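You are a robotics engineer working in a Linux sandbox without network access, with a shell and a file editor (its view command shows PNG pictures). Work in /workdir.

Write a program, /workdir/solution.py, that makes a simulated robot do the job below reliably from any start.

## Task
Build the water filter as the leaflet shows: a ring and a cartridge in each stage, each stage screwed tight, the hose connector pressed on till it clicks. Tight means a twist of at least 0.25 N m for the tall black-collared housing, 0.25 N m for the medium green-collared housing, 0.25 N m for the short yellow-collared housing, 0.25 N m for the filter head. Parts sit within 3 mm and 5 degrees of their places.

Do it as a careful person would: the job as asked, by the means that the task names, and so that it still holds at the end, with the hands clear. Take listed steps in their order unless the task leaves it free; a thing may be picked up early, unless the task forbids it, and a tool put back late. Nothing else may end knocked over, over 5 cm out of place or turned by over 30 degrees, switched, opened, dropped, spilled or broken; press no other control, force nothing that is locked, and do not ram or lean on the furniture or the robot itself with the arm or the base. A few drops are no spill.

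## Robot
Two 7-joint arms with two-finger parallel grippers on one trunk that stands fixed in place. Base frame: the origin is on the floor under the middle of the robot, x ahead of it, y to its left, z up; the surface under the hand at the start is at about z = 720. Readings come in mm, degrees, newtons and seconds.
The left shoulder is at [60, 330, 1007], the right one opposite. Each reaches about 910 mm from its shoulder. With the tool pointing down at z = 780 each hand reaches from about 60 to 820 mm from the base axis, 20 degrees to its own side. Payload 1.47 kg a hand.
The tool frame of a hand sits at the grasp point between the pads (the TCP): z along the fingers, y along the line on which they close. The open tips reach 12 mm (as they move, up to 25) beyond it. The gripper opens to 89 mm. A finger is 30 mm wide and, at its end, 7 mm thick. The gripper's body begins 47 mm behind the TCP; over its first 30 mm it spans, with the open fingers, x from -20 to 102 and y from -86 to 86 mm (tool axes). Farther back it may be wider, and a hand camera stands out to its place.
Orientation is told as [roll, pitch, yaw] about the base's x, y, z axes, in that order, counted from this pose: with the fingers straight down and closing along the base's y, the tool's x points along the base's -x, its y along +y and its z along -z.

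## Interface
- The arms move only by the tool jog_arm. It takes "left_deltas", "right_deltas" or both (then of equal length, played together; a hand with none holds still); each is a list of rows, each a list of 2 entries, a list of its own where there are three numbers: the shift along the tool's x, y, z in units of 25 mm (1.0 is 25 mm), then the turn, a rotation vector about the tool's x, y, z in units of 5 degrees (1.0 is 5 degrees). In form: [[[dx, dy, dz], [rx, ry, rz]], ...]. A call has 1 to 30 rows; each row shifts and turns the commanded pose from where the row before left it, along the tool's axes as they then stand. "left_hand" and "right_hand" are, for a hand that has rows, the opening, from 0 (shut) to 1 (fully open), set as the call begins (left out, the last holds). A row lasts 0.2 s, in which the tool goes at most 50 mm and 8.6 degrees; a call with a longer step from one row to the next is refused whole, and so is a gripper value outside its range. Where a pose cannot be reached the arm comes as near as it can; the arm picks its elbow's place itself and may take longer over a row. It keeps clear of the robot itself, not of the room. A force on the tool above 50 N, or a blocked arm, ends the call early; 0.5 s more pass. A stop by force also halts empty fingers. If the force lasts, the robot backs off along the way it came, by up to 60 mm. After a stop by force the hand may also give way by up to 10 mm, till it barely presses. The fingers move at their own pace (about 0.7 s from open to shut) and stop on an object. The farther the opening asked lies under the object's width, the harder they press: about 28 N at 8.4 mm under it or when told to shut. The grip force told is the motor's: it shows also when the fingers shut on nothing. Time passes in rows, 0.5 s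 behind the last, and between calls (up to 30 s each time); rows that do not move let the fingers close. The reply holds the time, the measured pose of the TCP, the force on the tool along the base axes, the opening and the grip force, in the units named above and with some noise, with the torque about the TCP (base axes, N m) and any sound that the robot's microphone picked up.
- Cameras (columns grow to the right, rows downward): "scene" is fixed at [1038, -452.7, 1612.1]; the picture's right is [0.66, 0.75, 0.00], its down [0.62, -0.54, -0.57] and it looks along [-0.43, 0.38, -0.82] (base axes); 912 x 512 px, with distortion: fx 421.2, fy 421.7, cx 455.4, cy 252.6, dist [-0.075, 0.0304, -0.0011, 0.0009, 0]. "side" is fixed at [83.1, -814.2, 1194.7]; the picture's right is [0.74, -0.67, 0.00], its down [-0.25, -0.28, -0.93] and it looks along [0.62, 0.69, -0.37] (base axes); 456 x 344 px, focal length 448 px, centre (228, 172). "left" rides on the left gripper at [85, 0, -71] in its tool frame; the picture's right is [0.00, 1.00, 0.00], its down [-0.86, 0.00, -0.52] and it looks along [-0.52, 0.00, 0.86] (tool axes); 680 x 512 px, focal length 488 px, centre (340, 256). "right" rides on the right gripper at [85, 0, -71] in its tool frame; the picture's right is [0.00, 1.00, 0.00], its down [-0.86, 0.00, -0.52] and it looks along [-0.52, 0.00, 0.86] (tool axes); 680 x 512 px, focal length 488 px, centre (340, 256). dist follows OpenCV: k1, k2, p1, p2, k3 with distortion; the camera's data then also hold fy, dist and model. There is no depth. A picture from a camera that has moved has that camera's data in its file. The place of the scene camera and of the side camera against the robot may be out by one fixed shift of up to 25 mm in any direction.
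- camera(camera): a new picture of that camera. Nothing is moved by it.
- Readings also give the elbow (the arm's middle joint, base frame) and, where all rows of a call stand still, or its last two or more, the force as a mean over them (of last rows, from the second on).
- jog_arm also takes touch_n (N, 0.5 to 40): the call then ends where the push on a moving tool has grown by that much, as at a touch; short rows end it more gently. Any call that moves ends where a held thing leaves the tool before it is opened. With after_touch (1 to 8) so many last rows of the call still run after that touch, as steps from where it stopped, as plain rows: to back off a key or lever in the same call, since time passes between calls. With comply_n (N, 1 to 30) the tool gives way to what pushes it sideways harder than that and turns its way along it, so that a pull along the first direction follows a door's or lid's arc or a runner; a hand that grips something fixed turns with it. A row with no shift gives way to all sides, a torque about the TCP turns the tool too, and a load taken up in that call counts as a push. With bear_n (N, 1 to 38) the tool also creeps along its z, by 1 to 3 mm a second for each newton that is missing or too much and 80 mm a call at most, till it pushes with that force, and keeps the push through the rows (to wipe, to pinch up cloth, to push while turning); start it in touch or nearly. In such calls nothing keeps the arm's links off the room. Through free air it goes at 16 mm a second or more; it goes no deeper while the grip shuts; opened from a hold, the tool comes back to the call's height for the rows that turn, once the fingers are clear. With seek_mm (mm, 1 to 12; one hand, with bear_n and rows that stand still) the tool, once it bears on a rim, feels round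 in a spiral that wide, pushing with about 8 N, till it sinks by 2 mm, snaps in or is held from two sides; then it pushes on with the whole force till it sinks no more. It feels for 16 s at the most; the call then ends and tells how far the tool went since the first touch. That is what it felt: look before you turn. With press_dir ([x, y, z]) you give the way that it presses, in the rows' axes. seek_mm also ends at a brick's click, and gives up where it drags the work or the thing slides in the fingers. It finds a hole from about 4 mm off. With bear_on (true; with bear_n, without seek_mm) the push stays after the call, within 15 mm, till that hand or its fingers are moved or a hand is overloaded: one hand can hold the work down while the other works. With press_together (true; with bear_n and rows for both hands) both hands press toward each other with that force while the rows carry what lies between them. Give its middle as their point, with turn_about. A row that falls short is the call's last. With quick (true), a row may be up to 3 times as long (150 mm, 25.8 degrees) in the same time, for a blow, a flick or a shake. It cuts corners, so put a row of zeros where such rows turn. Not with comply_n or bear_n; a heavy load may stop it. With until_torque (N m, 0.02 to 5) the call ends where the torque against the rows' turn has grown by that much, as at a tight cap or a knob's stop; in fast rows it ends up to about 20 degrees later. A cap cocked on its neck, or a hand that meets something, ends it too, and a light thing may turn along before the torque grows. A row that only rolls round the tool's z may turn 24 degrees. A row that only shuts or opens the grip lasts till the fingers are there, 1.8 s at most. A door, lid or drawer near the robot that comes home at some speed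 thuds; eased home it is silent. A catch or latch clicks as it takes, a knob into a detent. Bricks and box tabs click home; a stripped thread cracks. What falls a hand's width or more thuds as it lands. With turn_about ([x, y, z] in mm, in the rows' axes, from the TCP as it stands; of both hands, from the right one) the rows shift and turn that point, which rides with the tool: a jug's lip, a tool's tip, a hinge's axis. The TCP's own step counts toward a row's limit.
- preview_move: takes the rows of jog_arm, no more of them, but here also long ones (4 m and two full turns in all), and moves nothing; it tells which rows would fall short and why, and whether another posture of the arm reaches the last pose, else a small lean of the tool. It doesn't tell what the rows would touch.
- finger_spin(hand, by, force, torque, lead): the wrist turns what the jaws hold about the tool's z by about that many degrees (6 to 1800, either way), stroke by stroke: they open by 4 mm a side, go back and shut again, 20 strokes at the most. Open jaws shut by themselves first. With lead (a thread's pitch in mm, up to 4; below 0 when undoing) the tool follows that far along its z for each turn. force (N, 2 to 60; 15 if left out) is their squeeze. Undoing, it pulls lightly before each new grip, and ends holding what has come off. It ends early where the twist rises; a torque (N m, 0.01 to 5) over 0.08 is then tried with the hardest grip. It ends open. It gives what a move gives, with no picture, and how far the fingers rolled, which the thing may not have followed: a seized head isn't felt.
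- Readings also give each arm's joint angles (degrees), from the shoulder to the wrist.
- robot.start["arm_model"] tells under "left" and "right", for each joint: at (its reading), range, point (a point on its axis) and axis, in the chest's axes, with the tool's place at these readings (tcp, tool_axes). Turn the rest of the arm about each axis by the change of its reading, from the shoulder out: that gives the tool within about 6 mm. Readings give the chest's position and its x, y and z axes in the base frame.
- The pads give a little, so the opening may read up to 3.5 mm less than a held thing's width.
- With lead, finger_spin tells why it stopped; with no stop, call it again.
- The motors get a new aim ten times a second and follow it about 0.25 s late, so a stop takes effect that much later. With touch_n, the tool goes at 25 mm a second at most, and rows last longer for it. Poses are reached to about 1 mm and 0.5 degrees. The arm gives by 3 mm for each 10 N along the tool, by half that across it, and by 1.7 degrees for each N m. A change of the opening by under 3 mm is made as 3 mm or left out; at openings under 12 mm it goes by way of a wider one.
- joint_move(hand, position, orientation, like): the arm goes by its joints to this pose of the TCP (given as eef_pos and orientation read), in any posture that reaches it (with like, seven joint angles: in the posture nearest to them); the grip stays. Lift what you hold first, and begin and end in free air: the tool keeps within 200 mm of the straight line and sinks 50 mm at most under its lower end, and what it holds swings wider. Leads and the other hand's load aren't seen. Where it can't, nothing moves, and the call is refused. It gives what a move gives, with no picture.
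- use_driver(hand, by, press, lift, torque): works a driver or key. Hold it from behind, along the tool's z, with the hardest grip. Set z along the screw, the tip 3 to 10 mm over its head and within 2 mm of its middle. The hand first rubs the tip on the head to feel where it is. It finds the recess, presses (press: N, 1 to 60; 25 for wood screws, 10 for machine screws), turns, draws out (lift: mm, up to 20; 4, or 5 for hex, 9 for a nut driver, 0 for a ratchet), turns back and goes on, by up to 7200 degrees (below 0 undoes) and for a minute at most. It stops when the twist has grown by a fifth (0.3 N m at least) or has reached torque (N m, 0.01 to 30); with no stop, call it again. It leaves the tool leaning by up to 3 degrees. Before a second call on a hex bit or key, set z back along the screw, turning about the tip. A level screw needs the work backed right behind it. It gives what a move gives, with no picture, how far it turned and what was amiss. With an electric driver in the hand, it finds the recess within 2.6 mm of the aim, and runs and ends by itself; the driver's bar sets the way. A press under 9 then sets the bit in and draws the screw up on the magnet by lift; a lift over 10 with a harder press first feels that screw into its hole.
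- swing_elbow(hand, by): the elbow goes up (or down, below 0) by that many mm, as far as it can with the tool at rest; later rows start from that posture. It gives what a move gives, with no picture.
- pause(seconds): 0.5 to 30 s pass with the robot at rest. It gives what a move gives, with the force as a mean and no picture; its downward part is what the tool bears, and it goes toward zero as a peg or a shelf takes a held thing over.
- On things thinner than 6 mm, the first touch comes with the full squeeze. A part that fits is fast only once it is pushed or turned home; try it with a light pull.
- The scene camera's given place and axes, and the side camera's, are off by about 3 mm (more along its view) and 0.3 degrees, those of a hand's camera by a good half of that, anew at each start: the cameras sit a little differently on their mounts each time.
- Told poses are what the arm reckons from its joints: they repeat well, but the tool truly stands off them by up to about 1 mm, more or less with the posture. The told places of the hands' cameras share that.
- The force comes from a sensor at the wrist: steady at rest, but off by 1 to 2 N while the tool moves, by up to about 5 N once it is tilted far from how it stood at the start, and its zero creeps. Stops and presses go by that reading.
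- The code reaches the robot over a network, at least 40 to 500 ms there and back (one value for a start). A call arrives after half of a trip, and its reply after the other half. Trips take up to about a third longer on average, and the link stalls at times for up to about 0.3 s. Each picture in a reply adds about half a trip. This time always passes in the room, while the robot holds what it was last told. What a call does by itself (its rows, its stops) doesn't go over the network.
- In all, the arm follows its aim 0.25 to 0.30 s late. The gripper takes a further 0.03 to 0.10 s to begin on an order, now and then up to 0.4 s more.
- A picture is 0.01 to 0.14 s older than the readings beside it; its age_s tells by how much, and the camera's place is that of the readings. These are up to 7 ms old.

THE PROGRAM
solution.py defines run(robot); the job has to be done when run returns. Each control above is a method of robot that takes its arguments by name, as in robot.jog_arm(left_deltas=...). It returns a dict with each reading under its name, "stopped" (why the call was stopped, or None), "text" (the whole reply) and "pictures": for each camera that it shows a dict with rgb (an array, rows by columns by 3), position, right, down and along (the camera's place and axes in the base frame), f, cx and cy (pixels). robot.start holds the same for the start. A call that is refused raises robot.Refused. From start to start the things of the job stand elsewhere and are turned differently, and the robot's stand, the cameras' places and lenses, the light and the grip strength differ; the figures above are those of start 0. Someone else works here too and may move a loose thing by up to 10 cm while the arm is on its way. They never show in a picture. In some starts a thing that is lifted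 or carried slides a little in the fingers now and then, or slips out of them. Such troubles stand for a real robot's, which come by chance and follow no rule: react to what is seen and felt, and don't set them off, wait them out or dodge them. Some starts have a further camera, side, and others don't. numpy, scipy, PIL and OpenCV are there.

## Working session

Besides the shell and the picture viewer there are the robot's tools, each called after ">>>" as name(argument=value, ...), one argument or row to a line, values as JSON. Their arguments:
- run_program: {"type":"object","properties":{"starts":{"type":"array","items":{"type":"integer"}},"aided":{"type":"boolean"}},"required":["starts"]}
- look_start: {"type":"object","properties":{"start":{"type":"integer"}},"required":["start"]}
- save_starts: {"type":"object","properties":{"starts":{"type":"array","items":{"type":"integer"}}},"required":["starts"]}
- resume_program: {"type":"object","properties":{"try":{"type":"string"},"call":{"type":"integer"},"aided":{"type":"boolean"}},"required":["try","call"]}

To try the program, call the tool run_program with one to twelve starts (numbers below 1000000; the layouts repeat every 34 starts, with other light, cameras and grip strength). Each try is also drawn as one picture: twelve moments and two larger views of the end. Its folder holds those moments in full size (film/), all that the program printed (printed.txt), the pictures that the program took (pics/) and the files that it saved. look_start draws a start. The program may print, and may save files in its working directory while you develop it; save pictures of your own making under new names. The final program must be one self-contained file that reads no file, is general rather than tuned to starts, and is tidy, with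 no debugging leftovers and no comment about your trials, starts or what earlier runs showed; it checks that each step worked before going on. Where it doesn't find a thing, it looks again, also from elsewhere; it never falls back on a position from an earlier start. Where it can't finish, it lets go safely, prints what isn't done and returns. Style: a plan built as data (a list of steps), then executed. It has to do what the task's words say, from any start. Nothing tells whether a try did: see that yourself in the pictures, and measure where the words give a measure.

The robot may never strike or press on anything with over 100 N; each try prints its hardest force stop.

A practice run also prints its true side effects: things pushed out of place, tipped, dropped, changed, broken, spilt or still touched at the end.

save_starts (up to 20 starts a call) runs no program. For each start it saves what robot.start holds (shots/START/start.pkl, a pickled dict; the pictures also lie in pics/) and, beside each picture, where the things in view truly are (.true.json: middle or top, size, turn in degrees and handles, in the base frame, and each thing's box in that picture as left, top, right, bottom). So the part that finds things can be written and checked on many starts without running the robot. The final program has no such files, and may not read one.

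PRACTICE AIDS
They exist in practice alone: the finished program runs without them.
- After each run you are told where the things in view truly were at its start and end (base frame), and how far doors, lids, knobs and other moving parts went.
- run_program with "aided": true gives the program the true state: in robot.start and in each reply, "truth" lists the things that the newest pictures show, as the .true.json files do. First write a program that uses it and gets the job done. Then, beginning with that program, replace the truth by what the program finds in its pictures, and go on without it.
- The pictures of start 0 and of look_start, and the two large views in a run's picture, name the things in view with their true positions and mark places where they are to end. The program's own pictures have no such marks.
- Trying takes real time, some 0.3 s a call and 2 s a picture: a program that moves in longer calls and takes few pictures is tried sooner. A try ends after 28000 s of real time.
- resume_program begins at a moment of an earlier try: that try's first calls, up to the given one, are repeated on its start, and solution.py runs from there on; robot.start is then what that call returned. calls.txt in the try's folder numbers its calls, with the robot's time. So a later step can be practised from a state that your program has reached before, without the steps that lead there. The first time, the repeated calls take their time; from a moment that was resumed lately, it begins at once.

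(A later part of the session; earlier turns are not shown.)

```bash
cd /workdir; cat dev/d_arm.py dev/e_room.py; cat dev/f_hands.py
```

```text
# -------------------------------------------------------------------- arms

FULL_OPENING = 89.0
STILL = [[0.0, 0.0, 0.0], [0.0, 0.0, 0.0]]


def tip_reach(opening):
    """How far the finger tips stand beyond the TCP at this opening."""
    return float(np.sqrt(55.0 ** 2 - ((opening - 18.0) / 2) ** 2) - 30.0)


class Link:
    """The robot, with its latest readings."""

    def __init__(self, robot):
        self.robot = robot
        self.readings = robot.start

    def call(self, control, **arguments):
        try:
            self.readings = getattr(self.robot, control)(**arguments)
        except self.robot.Refused as refusal:
            raise Trouble(f"{control} was refused: {refusal}") from refusal
        return self.readings


class Chain:
    """Kinematics of one arm, for choosing poses that it can reach."""

    def __init__(self, start, side):
        model = start["arm_model"][side]
        origin, axes = np.array(start["chest position"]), np.array(start["chest axes"])
        self.zero = np.array(model["at"], float)
        self.low, self.high = np.array(model["range"], float).T
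        self.points = np.array(model["point"]) @ axes + origin
        self.axes = unit(np.array(model["axis"]) @ axes)
        self.tcp = np.array(model["tcp"]) @ axes + origin
        self.tool = (np.array(model["tool_axes"]) @ axes).T
        self.shoulder = self.points[0]

    def forward(self, joints):
        """The tool's place and axes, and their change per radian of each joint."""
        steps = Rotation.from_rotvec(self.axes * (joints - self.zero)[:, None], degrees=True)
        rot, shift, points, axes = np.eye(3), np.zeros(3), [], []
        for step, point, axis in zip(steps.as_matrix(), self.points, self.axes):
            points.append(rot @ point + shift)
            axes.append(rot @ axis)
            rot = rot @ step
            shift = points[-1] - rot @ point
        tcp = rot @ self.tcp + shift
        return tcp, rot @ self.tool, np.hstack([np.cross(axes, tcp - points) / 300, axes]).T

    def follow(self, joints, pos, rot):
        """Joint angles near the given ones for a pose, the last one unwrapped; or None."""
        joints = np.array(joints, float)
        low, high = self.low[:6] + [5, 5, 5, 30, 5, 5], self.high[:6] - 5
        for _ in range(40):
            tcp, tool, jacobian = self.forward(joints)
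            error = np.r_[(pos - tcp) / 300, np.radians(rotvec(rot @ tool.T))]
            if length(error) < 0.003:
                return joints
            step = np.degrees(jacobian.T @ np.linalg.solve(
                jacobian @ jacobian.T + 1e-3 * np.eye(6), error))
            joints += step * min(1.0, 20 / np.abs(step).max())
            joints[:6] = np.clip(joints[:6], low, high)
        return None

    def posture(self, pos, rot):
        """Joint angles for a pose with the elbow up and room at the wrist; or None."""
        wrist = pos - 247 * rot[:, 2] - self.shoulder
        if length(wrist) > 760:
            return None
        joints = np.array([bearing(wrist) * np.sign(self.axes[0, 2]), 20, 0, 100, 0, 60, 0], float)
        tool = self.forward(joints)[1]
        joints = self.follow(joints, pos, swing(tool[:, 2], rot[:, 2]) @ tool)
        if joints is None:
            return None
        joints[6] += self.roll_sign * rotvec(self.forward(joints)[1].T @ rot)[2]
        joints[6] = (joints[6] + 180) % 360 - 180
        return joints if abs(joints[6]) < self.high[6] - 8 else None

    @property
    def roll_sign(self):
        return np.sign(self.axes[6] @ self.tool[:, 2])


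class Arm:
    """One arm: its readings and its moves."""

    def __init__(self, link, side):
        self.link, self.side = link, side
        self.chain = Chain(link.robot.start, side)
        self.camera_error = np.zeros(6)
        self.aim = self.pos, self.rot

    def read(self, name):
        return np.array(self.link.readings[f"{self.side}_{name}"], float)

    @property
    def pos(self):
        return self.read("eef_pos")

    @property
    def rot(self):
        told = Rotation.from_euler("xyz", self.read("orientation"), degrees=True)
        return told.as_matrix() @ FINGERS_DOWN

    @property
    def opening(self):
        return float(self.read("width"))

    def outward(self, point):
        """The bearing of a point from the shoulder."""
        return bearing(point - self.chain.shoulder)

    def jog(self, rows, opening=None, **options):
        if opening is not None:
            options[f"{self.side}_hand"] = float(np.clip(opening / FULL_OPENING, 0, 1))
        reply = self.link.call("jog_arm", **{f"{self.side}_deltas": rows}, **options)
        if reply["stopped"] or "bear_n" in options or "out of reach" in reply["text"]:
            self.aim = self.pos, self.rot
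            return reply
        pos, rot = self.aim
        for shift, twist in np.array(rows):
            pos, rot = pos + 25 * rot @ shift, rot @ turn(twist, 5 * length(twist))
        self.aim = pos, rot
        return reply

    def grip(self, opening):
        self.jog([STILL] * 3, opening)

    def line(self, pos, rot, step, spin):
        """Poses along a straight line, rolling the way round that the wrist has room for."""
        pos0, rot0 = self.aim
        lean = rotvec(swing(rot0[:, 2], rot[:, 2]))
        roll = rotvec((turn(lean, length(lean)) @ rot0).T @ rot)[2]

        def poses(count):
            return [(pos0 + (pos - pos0) * t, turn(lean, length(lean) * t) @ rot0 @ turn(UP, roll * t))
                    for t in np.linspace(0, 1, count + 1)]

        if abs(roll) + length(lean) > 10:
            joints = self.read("joint angles")
            for pose in poses(6):
                reached = self.chain.follow(joints, *pose)
                joints = joints if reached is None else reached
            if abs(joints[6]) > 185:
                roll -= 360 * np.sign(joints[6]) * self.chain.roll_sign
        turning = np.hypot(roll, length(lean))
        return poses(int(np.ceil(max(length(pos - pos0) / step, turning / spin, 1))))

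    def shift(self, pos, rot=None, step=35.0, spin=8.0, opening=None, touch=None):
        """Moves the commanded pose straight to a pose. Returns whether a touch ended that."""
        poses = self.line(pos, self.aim[1] if rot is None else rot, step, spin)
        rows = [[(r0.T @ (p1 - p0) / 25).tolist(), (rotvec(r0.T @ r1) / 5).tolist()]
                for (p0, r0), (p1, r1) in zip(poses, poses[1:])]
        options = {"touch_n": touch} if touch else {}
        for first in range(0, len(rows), 28):
            stopped = self.jog(rows[first:first + 28] + [STILL] * 2, opening, **options)["stopped"]
            if stopped and touch:
                return True
            if stopped:
                raise Trouble(f"the {self.side} arm was stopped: {stopped}")
        return False

    def move(self, pos, rot=None, within=3.0, **options):
        """Goes through free air to a pose, to within so many mm and degrees."""
        rot = self.aim[1] if rot is None else rot
        for _ in range(3):
            self.shift(pos, rot, **options)
            miss = max(length(self.pos - pos), length(rotvec(self.rot.T @ rot)))
            if miss < within:
                return
            self.aim = self.pos, self.rot
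        if miss > 3.0:
            raise Trouble(f"the {self.side} arm fell short of {np.round(pos)}")

    def settle(self, pos, rot=None, **options):
        self.move(pos, rot, within=0.4, **options)

    def repose(self, pos, rot):
        """Goes to a pose by the joints, ending with the elbow up."""
        joints = self.chain.posture(pos, rot)
        if joints is None:
            raise Trouble(f"the {self.side} arm cannot reach {np.round(pos)}")
        told = Rotation.from_matrix(rot @ FINGERS_DOWN).as_euler("xyz", degrees=True)
        self.link.call("joint_move", hand=self.side, position=pos.tolist(),
                       orientation=told.tolist(), like=joints.tolist())
        self.aim = pos, rot


# ------------------------------------------------------- room and planning

FOOT_BULK = Shape("foot", ((0, 14, 0, 96), (14, 48, 0, 64), (48, 52, 0, 27.5), (52, 65, 0, 21.2)))
RAILS = Shape("rails", ((-8, 0, 0, 42),))
RING_OFFSET = 22.2
BOARD_TOP, RIM_TOP = TABLE + 10, TABLE + 17.5
BACKDROP = np.radians(36)


def bulk(part):
    """The part with all that sticks out of it."""
    return replace(part, shape=FOOT_BULK) if part.shape is FOOT else part


def box_points(low, high, spacing):
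    counts = np.ceil(np.subtract(high, low) / spacing).astype(int) + 1
    indices = np.indices(counts).reshape(3, -1).T
    indices = indices[((indices == 0) | (indices == counts - 1)).any(1)]
    return low + indices / (counts - 1) * np.subtract(high, low)


@lru_cache
def hand_points(opening):
    """Points on the fingers, and points on the rest of the hand, in the tool frame."""
    span = max(opening / 2 + 42, 62)
    fingers = [box_points(low, high, 8) for low, high in finger_boxes(opening)]
    rest = [box_points([-20, -span, -110], [20, span, -47], 14),
            box_points([20, -55, -110], [102, 55, -47], 14),
            box_points([-48, -60, -290], [48, 60, -110], 24)]
    for side in (-1, 1):
        corners = [[-18, side * (opening / 2 + 8), -47], [18, side * (opening / 2 + 30), -20]]
        rest.append(box_points(*np.sort(corners, 0), 12))
    return np.vstack(fingers), np.vstack(rest)


@dataclass(frozen=True, eq=False)
class Grasp:
    """A pose of the tool, the width of what it holds there, and how wide it opens for that."""

    pos: np.ndarray
    rot: np.ndarray
    width: float
    opening: float
    from_above: bool = False
    cost: float = 0.0


class Room:
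    """What stands on the table, and where that leaves room for the hands.

    The strip in front of the parts is bare. Beside and behind them unknown things may stand.
    """

    def __init__(self, parts):
        self.loose, self.stack = list(parts), []
        self.rails = [Part(RAILS, part.base) for part in parts if part.shape is RING]
        centres = np.array([part.centre for part in parts])
        self.front = centres[:, 0].min() - 55
        self.sides = centres[:, 1].min() - 90, centres[:, 1].max() + 90
        self.back = max(self.depth(part) for part in parts)

    @staticmethod
    def depth(part):
        """Where the foot of a board would be that leans back and just touches the part."""
        x, _, z = part.outside(bulk(part).shape.hull).T
        return (x - (z - TABLE) * np.tan(BACKDROP)).max()

    def update(self, old, new):
        self.loose = [part for part in self.loose if part is not old] + ([new] if new else [])
        self.back = max(self.back, self.depth(new)) if new else self.back

    def gap(self, points, skip=None):
        """How far the points stay from the known things."""
        low, high = points.min(0) - 130, points.max(0) + 130
        return min([bulk(part).gap(points) for part in self.loose + self.stack + self.rails
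                    if part is not skip and (low < part.base).all() and (part.base < high).all()] + [50.0])

    def margin(self, points):
        """How far the points stay from where unknown things may stand."""
        x, y, z = points.T
        beyond = np.max([x - self.back, self.sides[0] - y, y - self.sides[1]], axis=0)
        return np.maximum((z - TABLE) * np.sin(BACKDROP) - beyond * np.cos(BACKDROP), z - TABLE - 220).min()

    def headroom(self, points, top=RIM_TOP):
        """How far the points stay above the table, and above the board and the tray."""
        return (points[:, 2] - np.where(points[:, 0] < self.front, TABLE, top)).min()

    def risk(self, pos, rot, opening, part):
        """A cost for having the open hand round a part in this pose; infinite if it would hit."""
        fingers, rest = (points @ rot.T + pos for points in hand_points(round(opening)))
        floor, height = fingers[:, 2].min() - part.lowest, self.headroom(rest)
        if floor < (-1 if part.shape is RING else 2) or height < 6:
            return np.inf
        near = 50.0 if part.shape is RING else self.gap(fingers, part)
        wide = min(self.gap(rest, part), bulk(part).gap(rest))
        margin = self.margin(np.vstack([fingers, rest]))
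        if near < 1.0 or wide < 4 or margin < -25:
            return np.inf
        lacks = (6 - near, 15 - wide, 15 - height, 2 - margin,
                 -self.headroom(fingers), -self.headroom(fingers, BOARD_TOP))
        return float(np.maximum(lacks, 0) @ (0.3, 0.1, 0.1, 0.25, 0.08, 0.25))

    def spots(self, arm, near):
        """Bare places in front, the nearest to a point first."""
        xs = np.arange(self.front - 45, max(self.front - 130, 360), -35)
        ys = np.arange(self.sides[0] + 70, self.sides[1] - 70, 30)
        spots = [np.array([x, y, TABLE]) for x, y in product(xs, ys)]
        spots = [spot for spot in spots if self.gap(circle(30, 8, 12) + spot) > 25
                 and 330 < length(at_height(arm.chain.shoulder, TABLE) - spot) < 600]
        return sorted(spots, key=lambda spot: length(spot - near))


def strain(arm, pos, rot):
    """A cost for the arm's posture at a pose; infinite if that is out of reach."""
    joints = arm.chain.posture(pos + 12 * heading(arm.outward(pos)), rot)
    if joints is None or abs(joints[6]) > 160:
        return np.inf
    return abs(joints[4]) / 150 + max(abs(joints[5] - 70) - 35, 0) / 40 + abs(joints[6] - 120) / 400


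def top_grasps(part):
    """Grasps along the part's axis. A ring is taken by its wall."""
    height, width = part.shape.hold
    axis = part.axis if part.tilt > 8 else UP
    for yaw, side, slack in product(range(0, 360, 10), (1, -1), (16, 9)):
        rot = swing(UP, axis) @ downward(yaw)
        pos = part.at(height) + axis * tip_reach(width)
        if part.shape is RING and slack < 10:
            yield Grasp(pos + side * (RING_OFFSET + 0.6) * rot[:, 1], rot, width, width + slack, True)
        elif part.shape is not RING and side > 0:
            yield Grasp(pos, rot, width, width + slack, True, (16 - slack) / 14)


def side_grasps(part, rot):
    """Grasps with the given tool axes that close across the part, or on its two ends."""
    shape = part.shape
    if abs(rot[:, 1] @ part.axis) > 0.9:
        for x, depth in product((0, -8, 8), (3, 7)):
            pos = part.centre - rot @ [x, 0, tip_reach(shape.height) - depth]
            yield Grasp(pos, rot, shape.height, shape.height + 11, cost=1.5 - depth / 14)
        return
    heights = np.arange(0.5, shape.height)
    radii = np.array([max((r for low, high, _, r in shape.sizes if low < z < high), default=0) for z in heights])
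    for radius in {round(r) for r in radii if 10 < r < 30}:
        zone = heights[np.abs(radii - radius) < 1.1]
        width = 2 * radii[np.abs(radii - radius) < 1.1].max()
        closed = hand_points(round(width + 2))[0]
        for height, x, depth in product(np.percentile(zone, (20, 50, 80)), (0, -9, 9), (3.5, 8)):
            pos = part.at(height) - rot @ [x, 0, tip_reach(width) - depth]
            line = (part.at(zone[:, None]) - pos) @ rot
            touching = zone[(np.abs(line[:, 0]) < 14) & (line[:, 2] < tip_reach(width) - 2)]
            if len(touching) >= 6 and bulk(part).gap(closed @ rot.T + pos) > 0:
                lever = abs(touching.mean() - 0.5 * shape.height) * np.sin(np.radians(part.tilt))
                cost = max(16 - len(touching), 0) / 8 + (8 - depth) / 10 + lever / 30
                yield Grasp(pos, rot, width, width + 12, cost=cost)


def side_axes(part):
    """Tool axes from which the part might be taken other than along its axis."""
    approaches = [-UP] + [turn(heading(yaw), lean) @ -UP
                          for lean, yaw in product((10, 20, 30, 40, 55), range(0, 360, 15))]
    if 45 < part.tilt < 135:
        approaches += [turn(np.cross(UP, part.axis), -lean) @ -part.axis for lean in (30, 35, 40, 50, 55, 60, 90)]
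    for z in approaches:
        if 8 < angle(z, part.axis) < 172:
            pairs = [(unit(np.cross(part.axis, z)), z)]
            if part.shape.height < 52 and abs(z @ part.axis) < 0.1:
                pairs.append((part.axis, unit(z - (z @ part.axis) * part.axis)))
            for (y, along), sign in product(pairs, (1, -1)):
                yield np.column_stack([np.cross(sign * y, along), sign * y, along])


def turned(part, grasp, axis):
    """The held part and the tool's pose when the part rests at the origin with that axis."""
    held, rot = part.seen_from(grasp.pos, grasp.rot), swing(part.axis, axis) @ grasp.rot
    goal = resting(part.shape, axis, TABLE)
    goal = replace(goal, base=at_height(goal.base, TABLE)) if part.shape is FOOT else goal
    return goal, goal.base - rot @ held.base, rot


def landing_risk(part, grasp, axis):
    """A cost for how near the hand comes to the table when it sets the part down with that axis."""
    _, pos, rot = turned(part, grasp, axis)
    fingers, rest = ((points @ rot[2]).min() + pos[2] - TABLE for points in hand_points(round(grasp.opening)))
    if fingers < 1.5 or rest < 8 or angle(rot[:, 2], -UP) > 62:
        return np.inf
    return max(18 - rest, 0) / 8 + (part.shape in CARTRIDGES and fingers < SOCKET + 2)


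def best_top_grasp(room, arm, part):
    options = [replace(grasp, cost=grasp.cost + room.risk(grasp.pos, grasp.rot, grasp.opening, part))
               for grasp in top_grasps(part)]
    best = None
    for grasp in sorted(options, key=lambda grasp: grasp.cost):
        if grasp.cost < (best.cost if best else np.inf):
            cost = (grasp.cost + strain(arm, grasp.pos - 40 * grasp.rot[:, 2], grasp.rot)
                    + length(rotvec(arm.rot.T @ grasp.rot)) / 200)
            if cost < (best.cost if best else np.inf):
                best = replace(grasp, cost=cost)
    return best


def best_side_grasp(room, arm, part, goal_axis):
    """The best grasp after which the part can be set down with goal_axis(tool axes) as its axis."""
    best, limit = None, 12.0
    options = [(angle(rot[:, 2], -UP) / 25 + length(rotvec(arm.rot.T @ rot)) / 300, rot) for rot in side_axes(part)]
    for cost, rot in sorted(options, key=lambda option: option[0]):
        landing = swing(part.axis, goal_axis(rot)) @ rot[:, 2]
        if cost > limit or angle(landing, -UP) > 62:
            continue
        cost += strain(arm, part.centre - 25 * rot[:, 2], rot)
        for grasp in side_grasps(part, rot) if cost < limit else ():
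            total = cost + grasp.cost + landing_risk(part, grasp, goal_axis(rot))
            if total < limit:
                total += room.risk(grasp.pos, rot, grasp.opening, part)
            if total < limit:
                best, limit = replace(grasp, cost=total), total
    return best


def landings(room, arm, part, grasp, axis, spots):
    """Ways to set the grasped part down, best first: the part there, and the tool's pose."""
    goal, pos, rot = turned(part, grasp, axis)
    options = []
    for (rank, spot), yaw in product(enumerate(spots), range(-180, 180, 20)):
        spin, shift = turn(UP, yaw), at_height(spot, 0)
        placed, pose = goal.moved(shift, spin), (shift + spin @ pos, spin @ rot)
        cost = rank / 8 + abs(yaw) / 300 + room.risk(*pose, grasp.opening, placed)
        if cost < np.inf:
            options.append((cost + strain(arm, *pose), placed, *pose))
    return [option[1:] for option in sorted(options, key=lambda option: option[0]) if option[0] < np.inf]


def choose_grasp(room, arm, part):
    """A grasp of the part, and the axis with which to set it down if that grasp won't do for fitting it."""
    if part.tilt < 40 and (grasp := best_top_grasp(room, arm, part)):
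        return grasp, UP
    if part.shape is not RING:
        if part.tilt < 135 and (grasp := best_side_grasp(room, arm, part, lambda rot: UP)):
            if part.tilt < 45 or grasp.cost < 5.5 or part.centre[0] < room.front:
                return grasp, UP

        def level(rot):
            return unit(at_height(part.axis if part.tilt < 135 else -rot[:, 2], 0))

        if part.tilt > 45 and (grasp := best_side_grasp(room, arm, part, level)):
            return grasp, level(grasp.rot)
    raise Trouble(f"there is no way to take hold of the {part.shape.name}")


# ------------------------------------------------- looking, taking, leaving

WHOLE_TABLE = ((250, 960), (-560, 600))


class Worker:
    """Finds the parts, takes them up and sets them down, with one arm at a time."""

    def __init__(self, robot):
        self.link = Link(robot)
        self.left, self.right = self.arms = Arm(self.link, "left"), Arm(self.link, "right")
        self.arm = self.left
        self.room = None
        self.held = self.grasp = None

    # ---- moving about

    def rest_pose(self, arm):
        pos = np.array([360.0, 400.0 * arm.sign, 1020.0])
        return pos, downward(arm.outward(pos) + 40 * arm.sign)

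    def use(self, arm):
        """Goes on with this arm, after taking the other one out of its way."""
        if arm is not self.arm:
            self.travel(*self.rest_pose(self.arm))
            self.arm = arm

    def travel(self, pos, rot, within=3.0):
        """Goes to a pose, over whatever stands on the way."""
        arm, room = self.arm, self.room
        points = np.vstack(hand_points(round(arm.opening)))[::2]
        if self.held:
            points = np.vstack([points, self.held.outside(bulk(self.held).shape.hull)])
        height = 0.0
        for place, axes in arm.line(pos, rot, 20.0, 10.0) if room else ():
            for height in np.arange(max(height, place[2]) if height else place[2], 1150, 8):
                cloud = points @ axes.T + at_height(place, height)
                if room.gap(cloud) > 7 and room.headroom(cloud) > 7 and room.margin(cloud) > 0:
                    break
            height = height if height > place[2] else 0.0
        arm.move(pos, rot, within)
```

```bash
cd /workdir; cat dev/dbg.py; echo -----; cat dev/e7.py; echo -----; cat dev/e4.py; echo ----; cat tmp/lib.py; echo ----; cat tmp/w.py; echo ---; cat tmp/vz.py tmp/mont.py; echo; ls runs/014_start5 runs/014_start5/film; head -30 runs/014_start5/calls.txt
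```

```text
import pickle
np.set_printoptions(precision=2,suppress=True,linewidth=200)
def tr(r,name): return [t for t in r.get('truth') or [] if name in t['name']]
def snap(a,name,*names):
    r=a.link.robot.camera(camera=a.side); p=r['pictures'][a.side]
    for n in names:
        for t in tr(r,n): print('   TRUE',name,t['name'][:12],t['centre'],t.get('yaw'),t.get('tilt'),t.get('foot_top_z'))
    return r
def show(a,tag=''):
    r=a.link.readings; h=a.side
    x={k:v for k,v in r.items() if k not in('text','pictures','truth','chest position','chest axes','time_s') and not k.startswith(('left_','right_','stopped in')) and 'allow' not in k and v is not None}
    print(tag,r['time_s'],r[h+'_eef_pos'],r[h+'_orientation'],'F',r[h+'_contact_force'],'T',r[h+'_ft_torque'],'w',r[h+'_width'],r[h+'_finger_force'],'J3,7',r[h+'_joint angles'][2],r[h+'_joint angles'][6],str(x)[:160] if x else '')
-----
def run(robot):
    link=Link(robot); S=robot.start; L=Arm(link,'left'); R=Arm(link,'right')
    A=np.array; data=[]; things={}
    def pic(a,tag):
        r=robot.camera(camera=a.side); p=dict(r['pictures'][a.side])
        p['png']=cv2.imencode('.png',p.pop('rgb'))[1]; p.update(tag=tag,side=a.side,pos=a.pos,rot=a.rot,opening=a.opening,truth=r['truth'])
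        for t in r['truth']:
            if 'ring' not in t['name']: things[t['name']]=t
        data.append(p)
    for t in S['truth']: things[t['name']]=t
    sg={L:1,R:-1}
    home={L:A([380,400,1000.]),R:A([380,-400,1000.])}
    def gohome(a): a.move(home[a],downward(a.outward(home[a])+40*sg[a]))
    for a in (L,R): a.repose(home[a],downward(a.outward(home[a])+40*sg[a]))
    for a,ys in((L,(380,230,80)),(R,(-370,-230,-90))):
        for y in ys:
            p=A([590,y,1060.]); a.move(p,downward(a.outward(p)+20*sg[a])); a.grip(89); pic(a,'survey')
        gohome(a)
    for a,cal,names in((L,'short',('filter foot','filter head','short y','tall b')),(R,'felt',('felt c','hose conn','mesh c','sealing ring'))):
        t=[t for n,t in things.items() if n.startswith(cal)][0]; top=at_height(t['centre'],t['foot_top_z'][1]); o=a.outward(top)
        for off,h in((20,60),(100,140),(175,60),(-110,140),(-30,60)):
            try: a.move(top+UP*h,downward(o+off*sg[a])); a.grip(89); pic(a,'cal '+t['name'])
            except Trouble as e: print(e)
        a.move(a.pos+[-60,0,60]); gohome(a)
        for nm in names:
            t=[t for n,t in things.items() if n.startswith(nm)][0]; c=A(t['centre'],float); o=a.outward(c)
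            for off in (18,50):
                rot=turn(np.cross(heading(o+off*sg[a]),UP),38)@downward(o+off*sg[a])
                pos=at_height(c-heading(o+off*sg[a])*60,815)
                try:
                    a.move(pos+UP*50,rot); a.move(pos,rot); a.grip(89); pic(a,'side '+t['name']); a.move(pos+UP*50,rot)
                except Trouble as e: print(e)
        a.move(a.pos+[-60,0,60]); gohome(a)
    pickle.dump(data,open('data.pkl','wb'))
    print(' '*2500)
-----
def run(robot):
    link=Link(robot); S=robot.start; L=Arm(link,'left'); R=Arm(link,'right')
    A=np.array
    L.repose(A([400,400,1000.]),downward(60)); R.repose(A([420,-330,1000.]),downward(60))
    f=A(tr(S,'foot')[0]['centre'])
    rings=sorted([t['centre'] for t in tr(S,'ring')],key=lambda c:c[0]-1.1*c[1])
    def near(tag,a=R):
        r=snap(a,tag); t=min(tr(r,'ring'),key=lambda t:length((A(t['centre'])-a.pos)[:2])); print('   TRUE',tag,t['centre'],t['tilt'],t['size'],t['foot_top_z'])
    ring=rings[1]
    R.move(at_height(ring,850),downward(90),opening=66)
    R.move(at_height(ring,830),opening=22)
    ring=A(rings[0]); off=A([-24.,0,0])
    R.move(at_height(ring+off,830)); R.settle(at_height(ring+off,736.5+tip_reach(6)),step=15); show(R); near('w0')
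    R.grip(0); show(R,'wall'); near('w1')
    R.move(at_height(ring+off,830),step=15); show(R); near('w2')
    R.settle(at_height(f+off,830),downward(90)); show(R); r=snap(R,'w3')
    c=A(max(tr(r,'ring'),key=lambda t:t['centre'][2])['centre']); print(c,f)
    off=R.pos-c
    R.settle(at_height(f+off,786+tip_reach(6)),step=4); show(R); near('w4')
    R.grip(16); near('w5'); R.move(at_height(f+off,850)); near('w6')
    c=tr(S,'carbon')[0]['centre']; z=776.5-14+tip_reach(32)
    R.move(at_height(c,860),downward(60),opening=50); R.settle(at_height(c,z),step=15); R.grip(24); show(R,'gripc')
    R.move(at_height(c,880))
    R.move(at_height(f,880),downward(90)); R.settle(at_height(f,z+66),downward(90)); show(R)
    R.shift(at_height(f,z+40),step=2,touch=4); show(R)
    R.grip(50); R.move(at_height(f,900)); snap(R,'c5','carbon','foot')
    R.move(A([420,-330,950.]),downward(60))
    c=tr(S,'tall')[0]['centre']; z=791-28+tip_reach(54)
    L.move(at_height(c,880),downward(45),opening=75); L.settle(at_height(c,z),step=15); L.grip(0); show(L,'griph')
    L.move(at_height(c,z+120)); L.settle(at_height(f,z+115),downward(45)); snap(L,'h2','tall')
    L.shift(at_height(f,z+70),step=5,touch=4); show(L)
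    L.shift(at_height(f,z+45),step=2,touch=4); show(L); snap(L,'h4','tall')
    for k in range(5):
        L.grip(68); show(L,'open')
        room=L.read('joint angles')[6]; back=165-room
        n=int(np.ceil(back/23)); L.jog([[[0,0,0],[0,0,-back/n/5]]]*n); L.grip(0); show(L,'regrip')
        r=L.jog([[[0,0,11/180/25],[0,0,11/5]]]*30,until_torque=0.15); show(L,'stroke'); snap(L,'s','tall','foot')
        if r['stopped']: break
    for k in range(16):
        r=L.jog([[[0,0,0],[0,0,1/5]]]*3+[STILL]*2); show(L,'creep')
        if abs(L.read('ft_torque')[2])>0.6: break
    snap(L,'s','tall','foot')
    L.grip(68); L.move(L.pos+[0,0,60]); snap(L,'e','tall','foot'); near('e',L)
    print(' '*2500)
----
import sys,glob,time
from vz import *
_src=''.join(open(f).read() for f in sorted(glob.glob('/workdir/dev/[a-e]_*.py')))
exec(compile(_src,'SRC','exec'),globals())
np.set_printoptions(precision=2,suppress=True,linewidth=200)
NAMES={'filter foot':FOOT,'tall black-collared housing':TALL,'medium green-collared housing':MEDIUM,'short yellow-collared housing':SHORT,'filter head':HEAD,'sealing ring':RING,'carbon cartridge':CARBON,'zeolite cartridge':ZEOLITE,'felt cartridge':FELT,'mesh cartridge':MESH,'hose connector':CONNECTOR}
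def tpart(t):
    sh=NAMES[t['name']]; a=turn(UP,t['yaw'])@turn([1,0,0],t['tilt'])@UP
    c=np.array(t['centre'],float)
    if t['tilt']==0: c[2]=t['foot_top_z'][0]+sh.height/2
    return Part(sh,c-a*sh.height/2,a)
def pic(p,err=np.zeros(6)): return Picture(p,p['pos'],p['rot'],p['opening'],err)
def overlay(P,parts,half=90,s=3,others=()):
    u,v=P.project(parts[0].centre).astype(int); x0,y0=int(np.clip(u-half,0,680-2*half)),int(np.clip(v-half,0,512-2*half))
    im=cv2.resize(np.ascontiguousarray(P.data['rgb'][y0:y0+2*half,x0:x0+2*half,::-1]),None,fx=s,fy=s,interpolation=cv2.INTER_CUBIC)
    for part,col in zip(parts,[(255,0,255),(0,255,255),(255,255,0)]*9):
        for a,b in P.project(P.outline(part,others)[0]): cv2.circle(im,(int((a+.5-x0)*s),int((b+.5-y0)*s)),1,col,-1)
    return im
STARTS=(2,4,8,13,17,18,26,31)
def pairs(s):
    D=data(s)
    for i in range(4,len(D)-1):
        if D[i]['tag']==D[i+1]['tag'] and (i<5 or D[i-1]['tag']!=D[i]['tag']):
            ts=[t for t in D[i+1]['truth'] if t['name']==D[i]['tag']]
            if not ts: continue
            t=min(ts,key=lambda t:length(np.array(t['centre'])[:2]-D[i+1]['pos'][:2]))
            yield t,[pic(D[i]),pic(D[i+1])]
----
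from lib import *
class FR:
    Refused=Exception
def world(s):
    S=pickle.load(open(f'shots/{s}/start.pkl','rb')); r=FR(); r.start=S; link=Link(r)
    T={}
    for f in glob.glob(f'shots/{s}/pics/*.true.json'):
        j=json.load(open(f)); j=j if isinstance(j,list) else j['things']
        for t in j:
            if t['name'] in NAMES: T[t['name'],tuple(t['centre'])]=t
    return Arm(link,'left'),Arm(link,'right'),Room([tpart(t) for t in T.values()])
if __name__=='__main__':
  for s in map(int,sys.argv[1:]):
    L,R,room=world(s); print(s,len(room.loose),'front %.0f back %.0f'%(room.front,room.back),room.sides)
    for p in room.loose:
        a=L if p.shape in (FOOT,TALL,MEDIUM,SHORT,HEAD) else R; t0=time.time()
        try:
            g,ax=choose_grasp(room,a,p); t1=time.time()
            if g.from_above and g.cost<2: continue
            l=p.seen_from(g.pos,g.rot)
            print('  ',p.shape.name[:8],p.centre.round(),'tilt %.0f'%p.tilt,'top' if g.from_above else 'side','cost %.1f lean %.0f w %.0f'%(g.cost,angle(g.rot[:,2],-UP),g.width),'camz %.1f'%g.rot[2,0],'held',l.centre.round(),l.axis,'->',ax,'t %.1f'%(t1-t0))
        except Trouble as e: print('  ',p.centre,p.tilt,e)
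---
import numpy as np, cv2, pickle, json, sys
sys.path.insert(0,'/workdir/tmp')
from mont import mont
def load(f):
    if f.endswith('.pkl'): return pickle.load(open(f,'rb'))[0]
    p=json.load(open(f[:-4]+'.json')); p={k:(np.array(v) if isinstance(v,list) else v) for k,v in p.items()}
    p['rgb']=cv2.imread(f)[:,:,::-1].copy(); return p
def proj(p,X):
    d=np.asarray(X,float)-p['position']
    z=d@p['along']
    return np.stack([p['cx']+p['f']*(d@p['right'])/z,p['cy']+p['f']*(d@p['down'])/z],-1)
def circ(c,a,r,n=72):
    a=np.array(a,float); a/=np.linalg.norm(a)
    u=np.cross(a,[0,1,0.01]); u/=np.linalg.norm(u); v=np.cross(a,u)
    t=np.linspace(0,2*np.pi,n,endpoint=False)
    return np.array(c)+r*(np.outer(np.cos(t),u)+np.outer(np.sin(t),v))
def crop(p,box,s,curves=(),grid=True):
    x0,y0,x1,y1=box
    im=cv2.resize(p['rgb'][y0:y1,x0:x1,::-1].copy(),None,fx=s,fy=s,interpolation=cv2.INTER_CUBIC)
    for C in curves:
        for u,v in proj(p,C):
            cv2.circle(im,(int((u-x0)*s),int((v-y0)*s)),1,(255,0,255),-1)
    if grid:
        for x in range((x0+19)//20*20,x1,20):
            cv2.line(im,(int((x-x0)*s),0),(int((x-x0)*s),8),(0,0,255)); cv2.putText(im,str(x),(int((x-x0)*s)-10,20),0,.4,(0,0,255))
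        for y in range((y0+19)//20*20,y1,20):
            cv2.line(im,(0,int((y-y0)*s)),(8,int((y-y0)*s)),(0,0,255)); cv2.putText(im,str(y),(10,int((y-y0)*s)+4),0,.4,(0,0,255))
    return im
def data(s,run='013'):
    D=pickle.load(open(f'/workdir/runs/{run}_start{s}/data.pkl','rb'))
    for p in D: p['rgb']=cv2.imdecode(p['png'],1)
    return D
import cv2,sys,numpy as np
def mont(files,out,cols,scale=1.0):
    ims=[cv2.imread(f) if isinstance(f,str) else f for f in files]
    ims=[cv2.resize(i,None,fx=scale,fy=scale,interpolation=cv2.INTER_AREA if scale<1 else cv2.INTER_CUBIC) for i in ims]
    h=max(i.shape[0] for i in ims); w=max(i.shape[1] for i in ims)
    rows=(len(ims)+cols-1)//cols
    M=np.zeros((rows*h,cols*w,3),np.uint8)
    for k,i in enumerate(ims):
        M[k//cols*h:k//cols*h+i.shape[0],k%cols*w:k%cols*w+i.shape[1]]=i
    cv2.imwrite(out,M)
if __name__=='__main__':
    mont(sys.argv[4:],sys.argv[1],int(sys.argv[2]),float(sys.argv[3]))

runs/014_start5:
calls.txt
data.pkl
film
film.png
pics
printed.txt
solution.py

runs/014_start5/film:
00_0s.png
01_18s.png
02_40s.png
03_60s.png
04_82s.png
05_100s.png
06_121s.png
07_145s.png
08_171s.png
09_205s.png
10_240s.png
11_268s.png
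1 7.0 s joint_move
2 9.7 s joint_move
3 12.4 s jog_arm
4 13.9 s jog_arm
5 14.4 s camera
6 16.9 s jog_arm
7 18.5 s jog_arm
8 18.9 s camera
9 21.5 s jog_arm
10 23.1 s jog_arm
11 23.4 s camera
12 27.4 s jog_arm
13 31.0 s jog_arm
14 32.5 s jog_arm
15 32.9 s camera
16 35.3 s jog_arm
17 36.9 s jog_arm
18 37.3 s camera
19 39.6 s jog_arm
20 41.1 s jog_arm
21 41.5 s camera
22 45.3 s jog_arm
23 48.3 s jog_arm
24 49.9 s jog_arm
25 50.2 s camera
26 54.0 s jog_arm
27 55.6 s jog_arm
28 56.0 s camera
29 59.6 s jog_arm
30 61.1 s jog_arm
```

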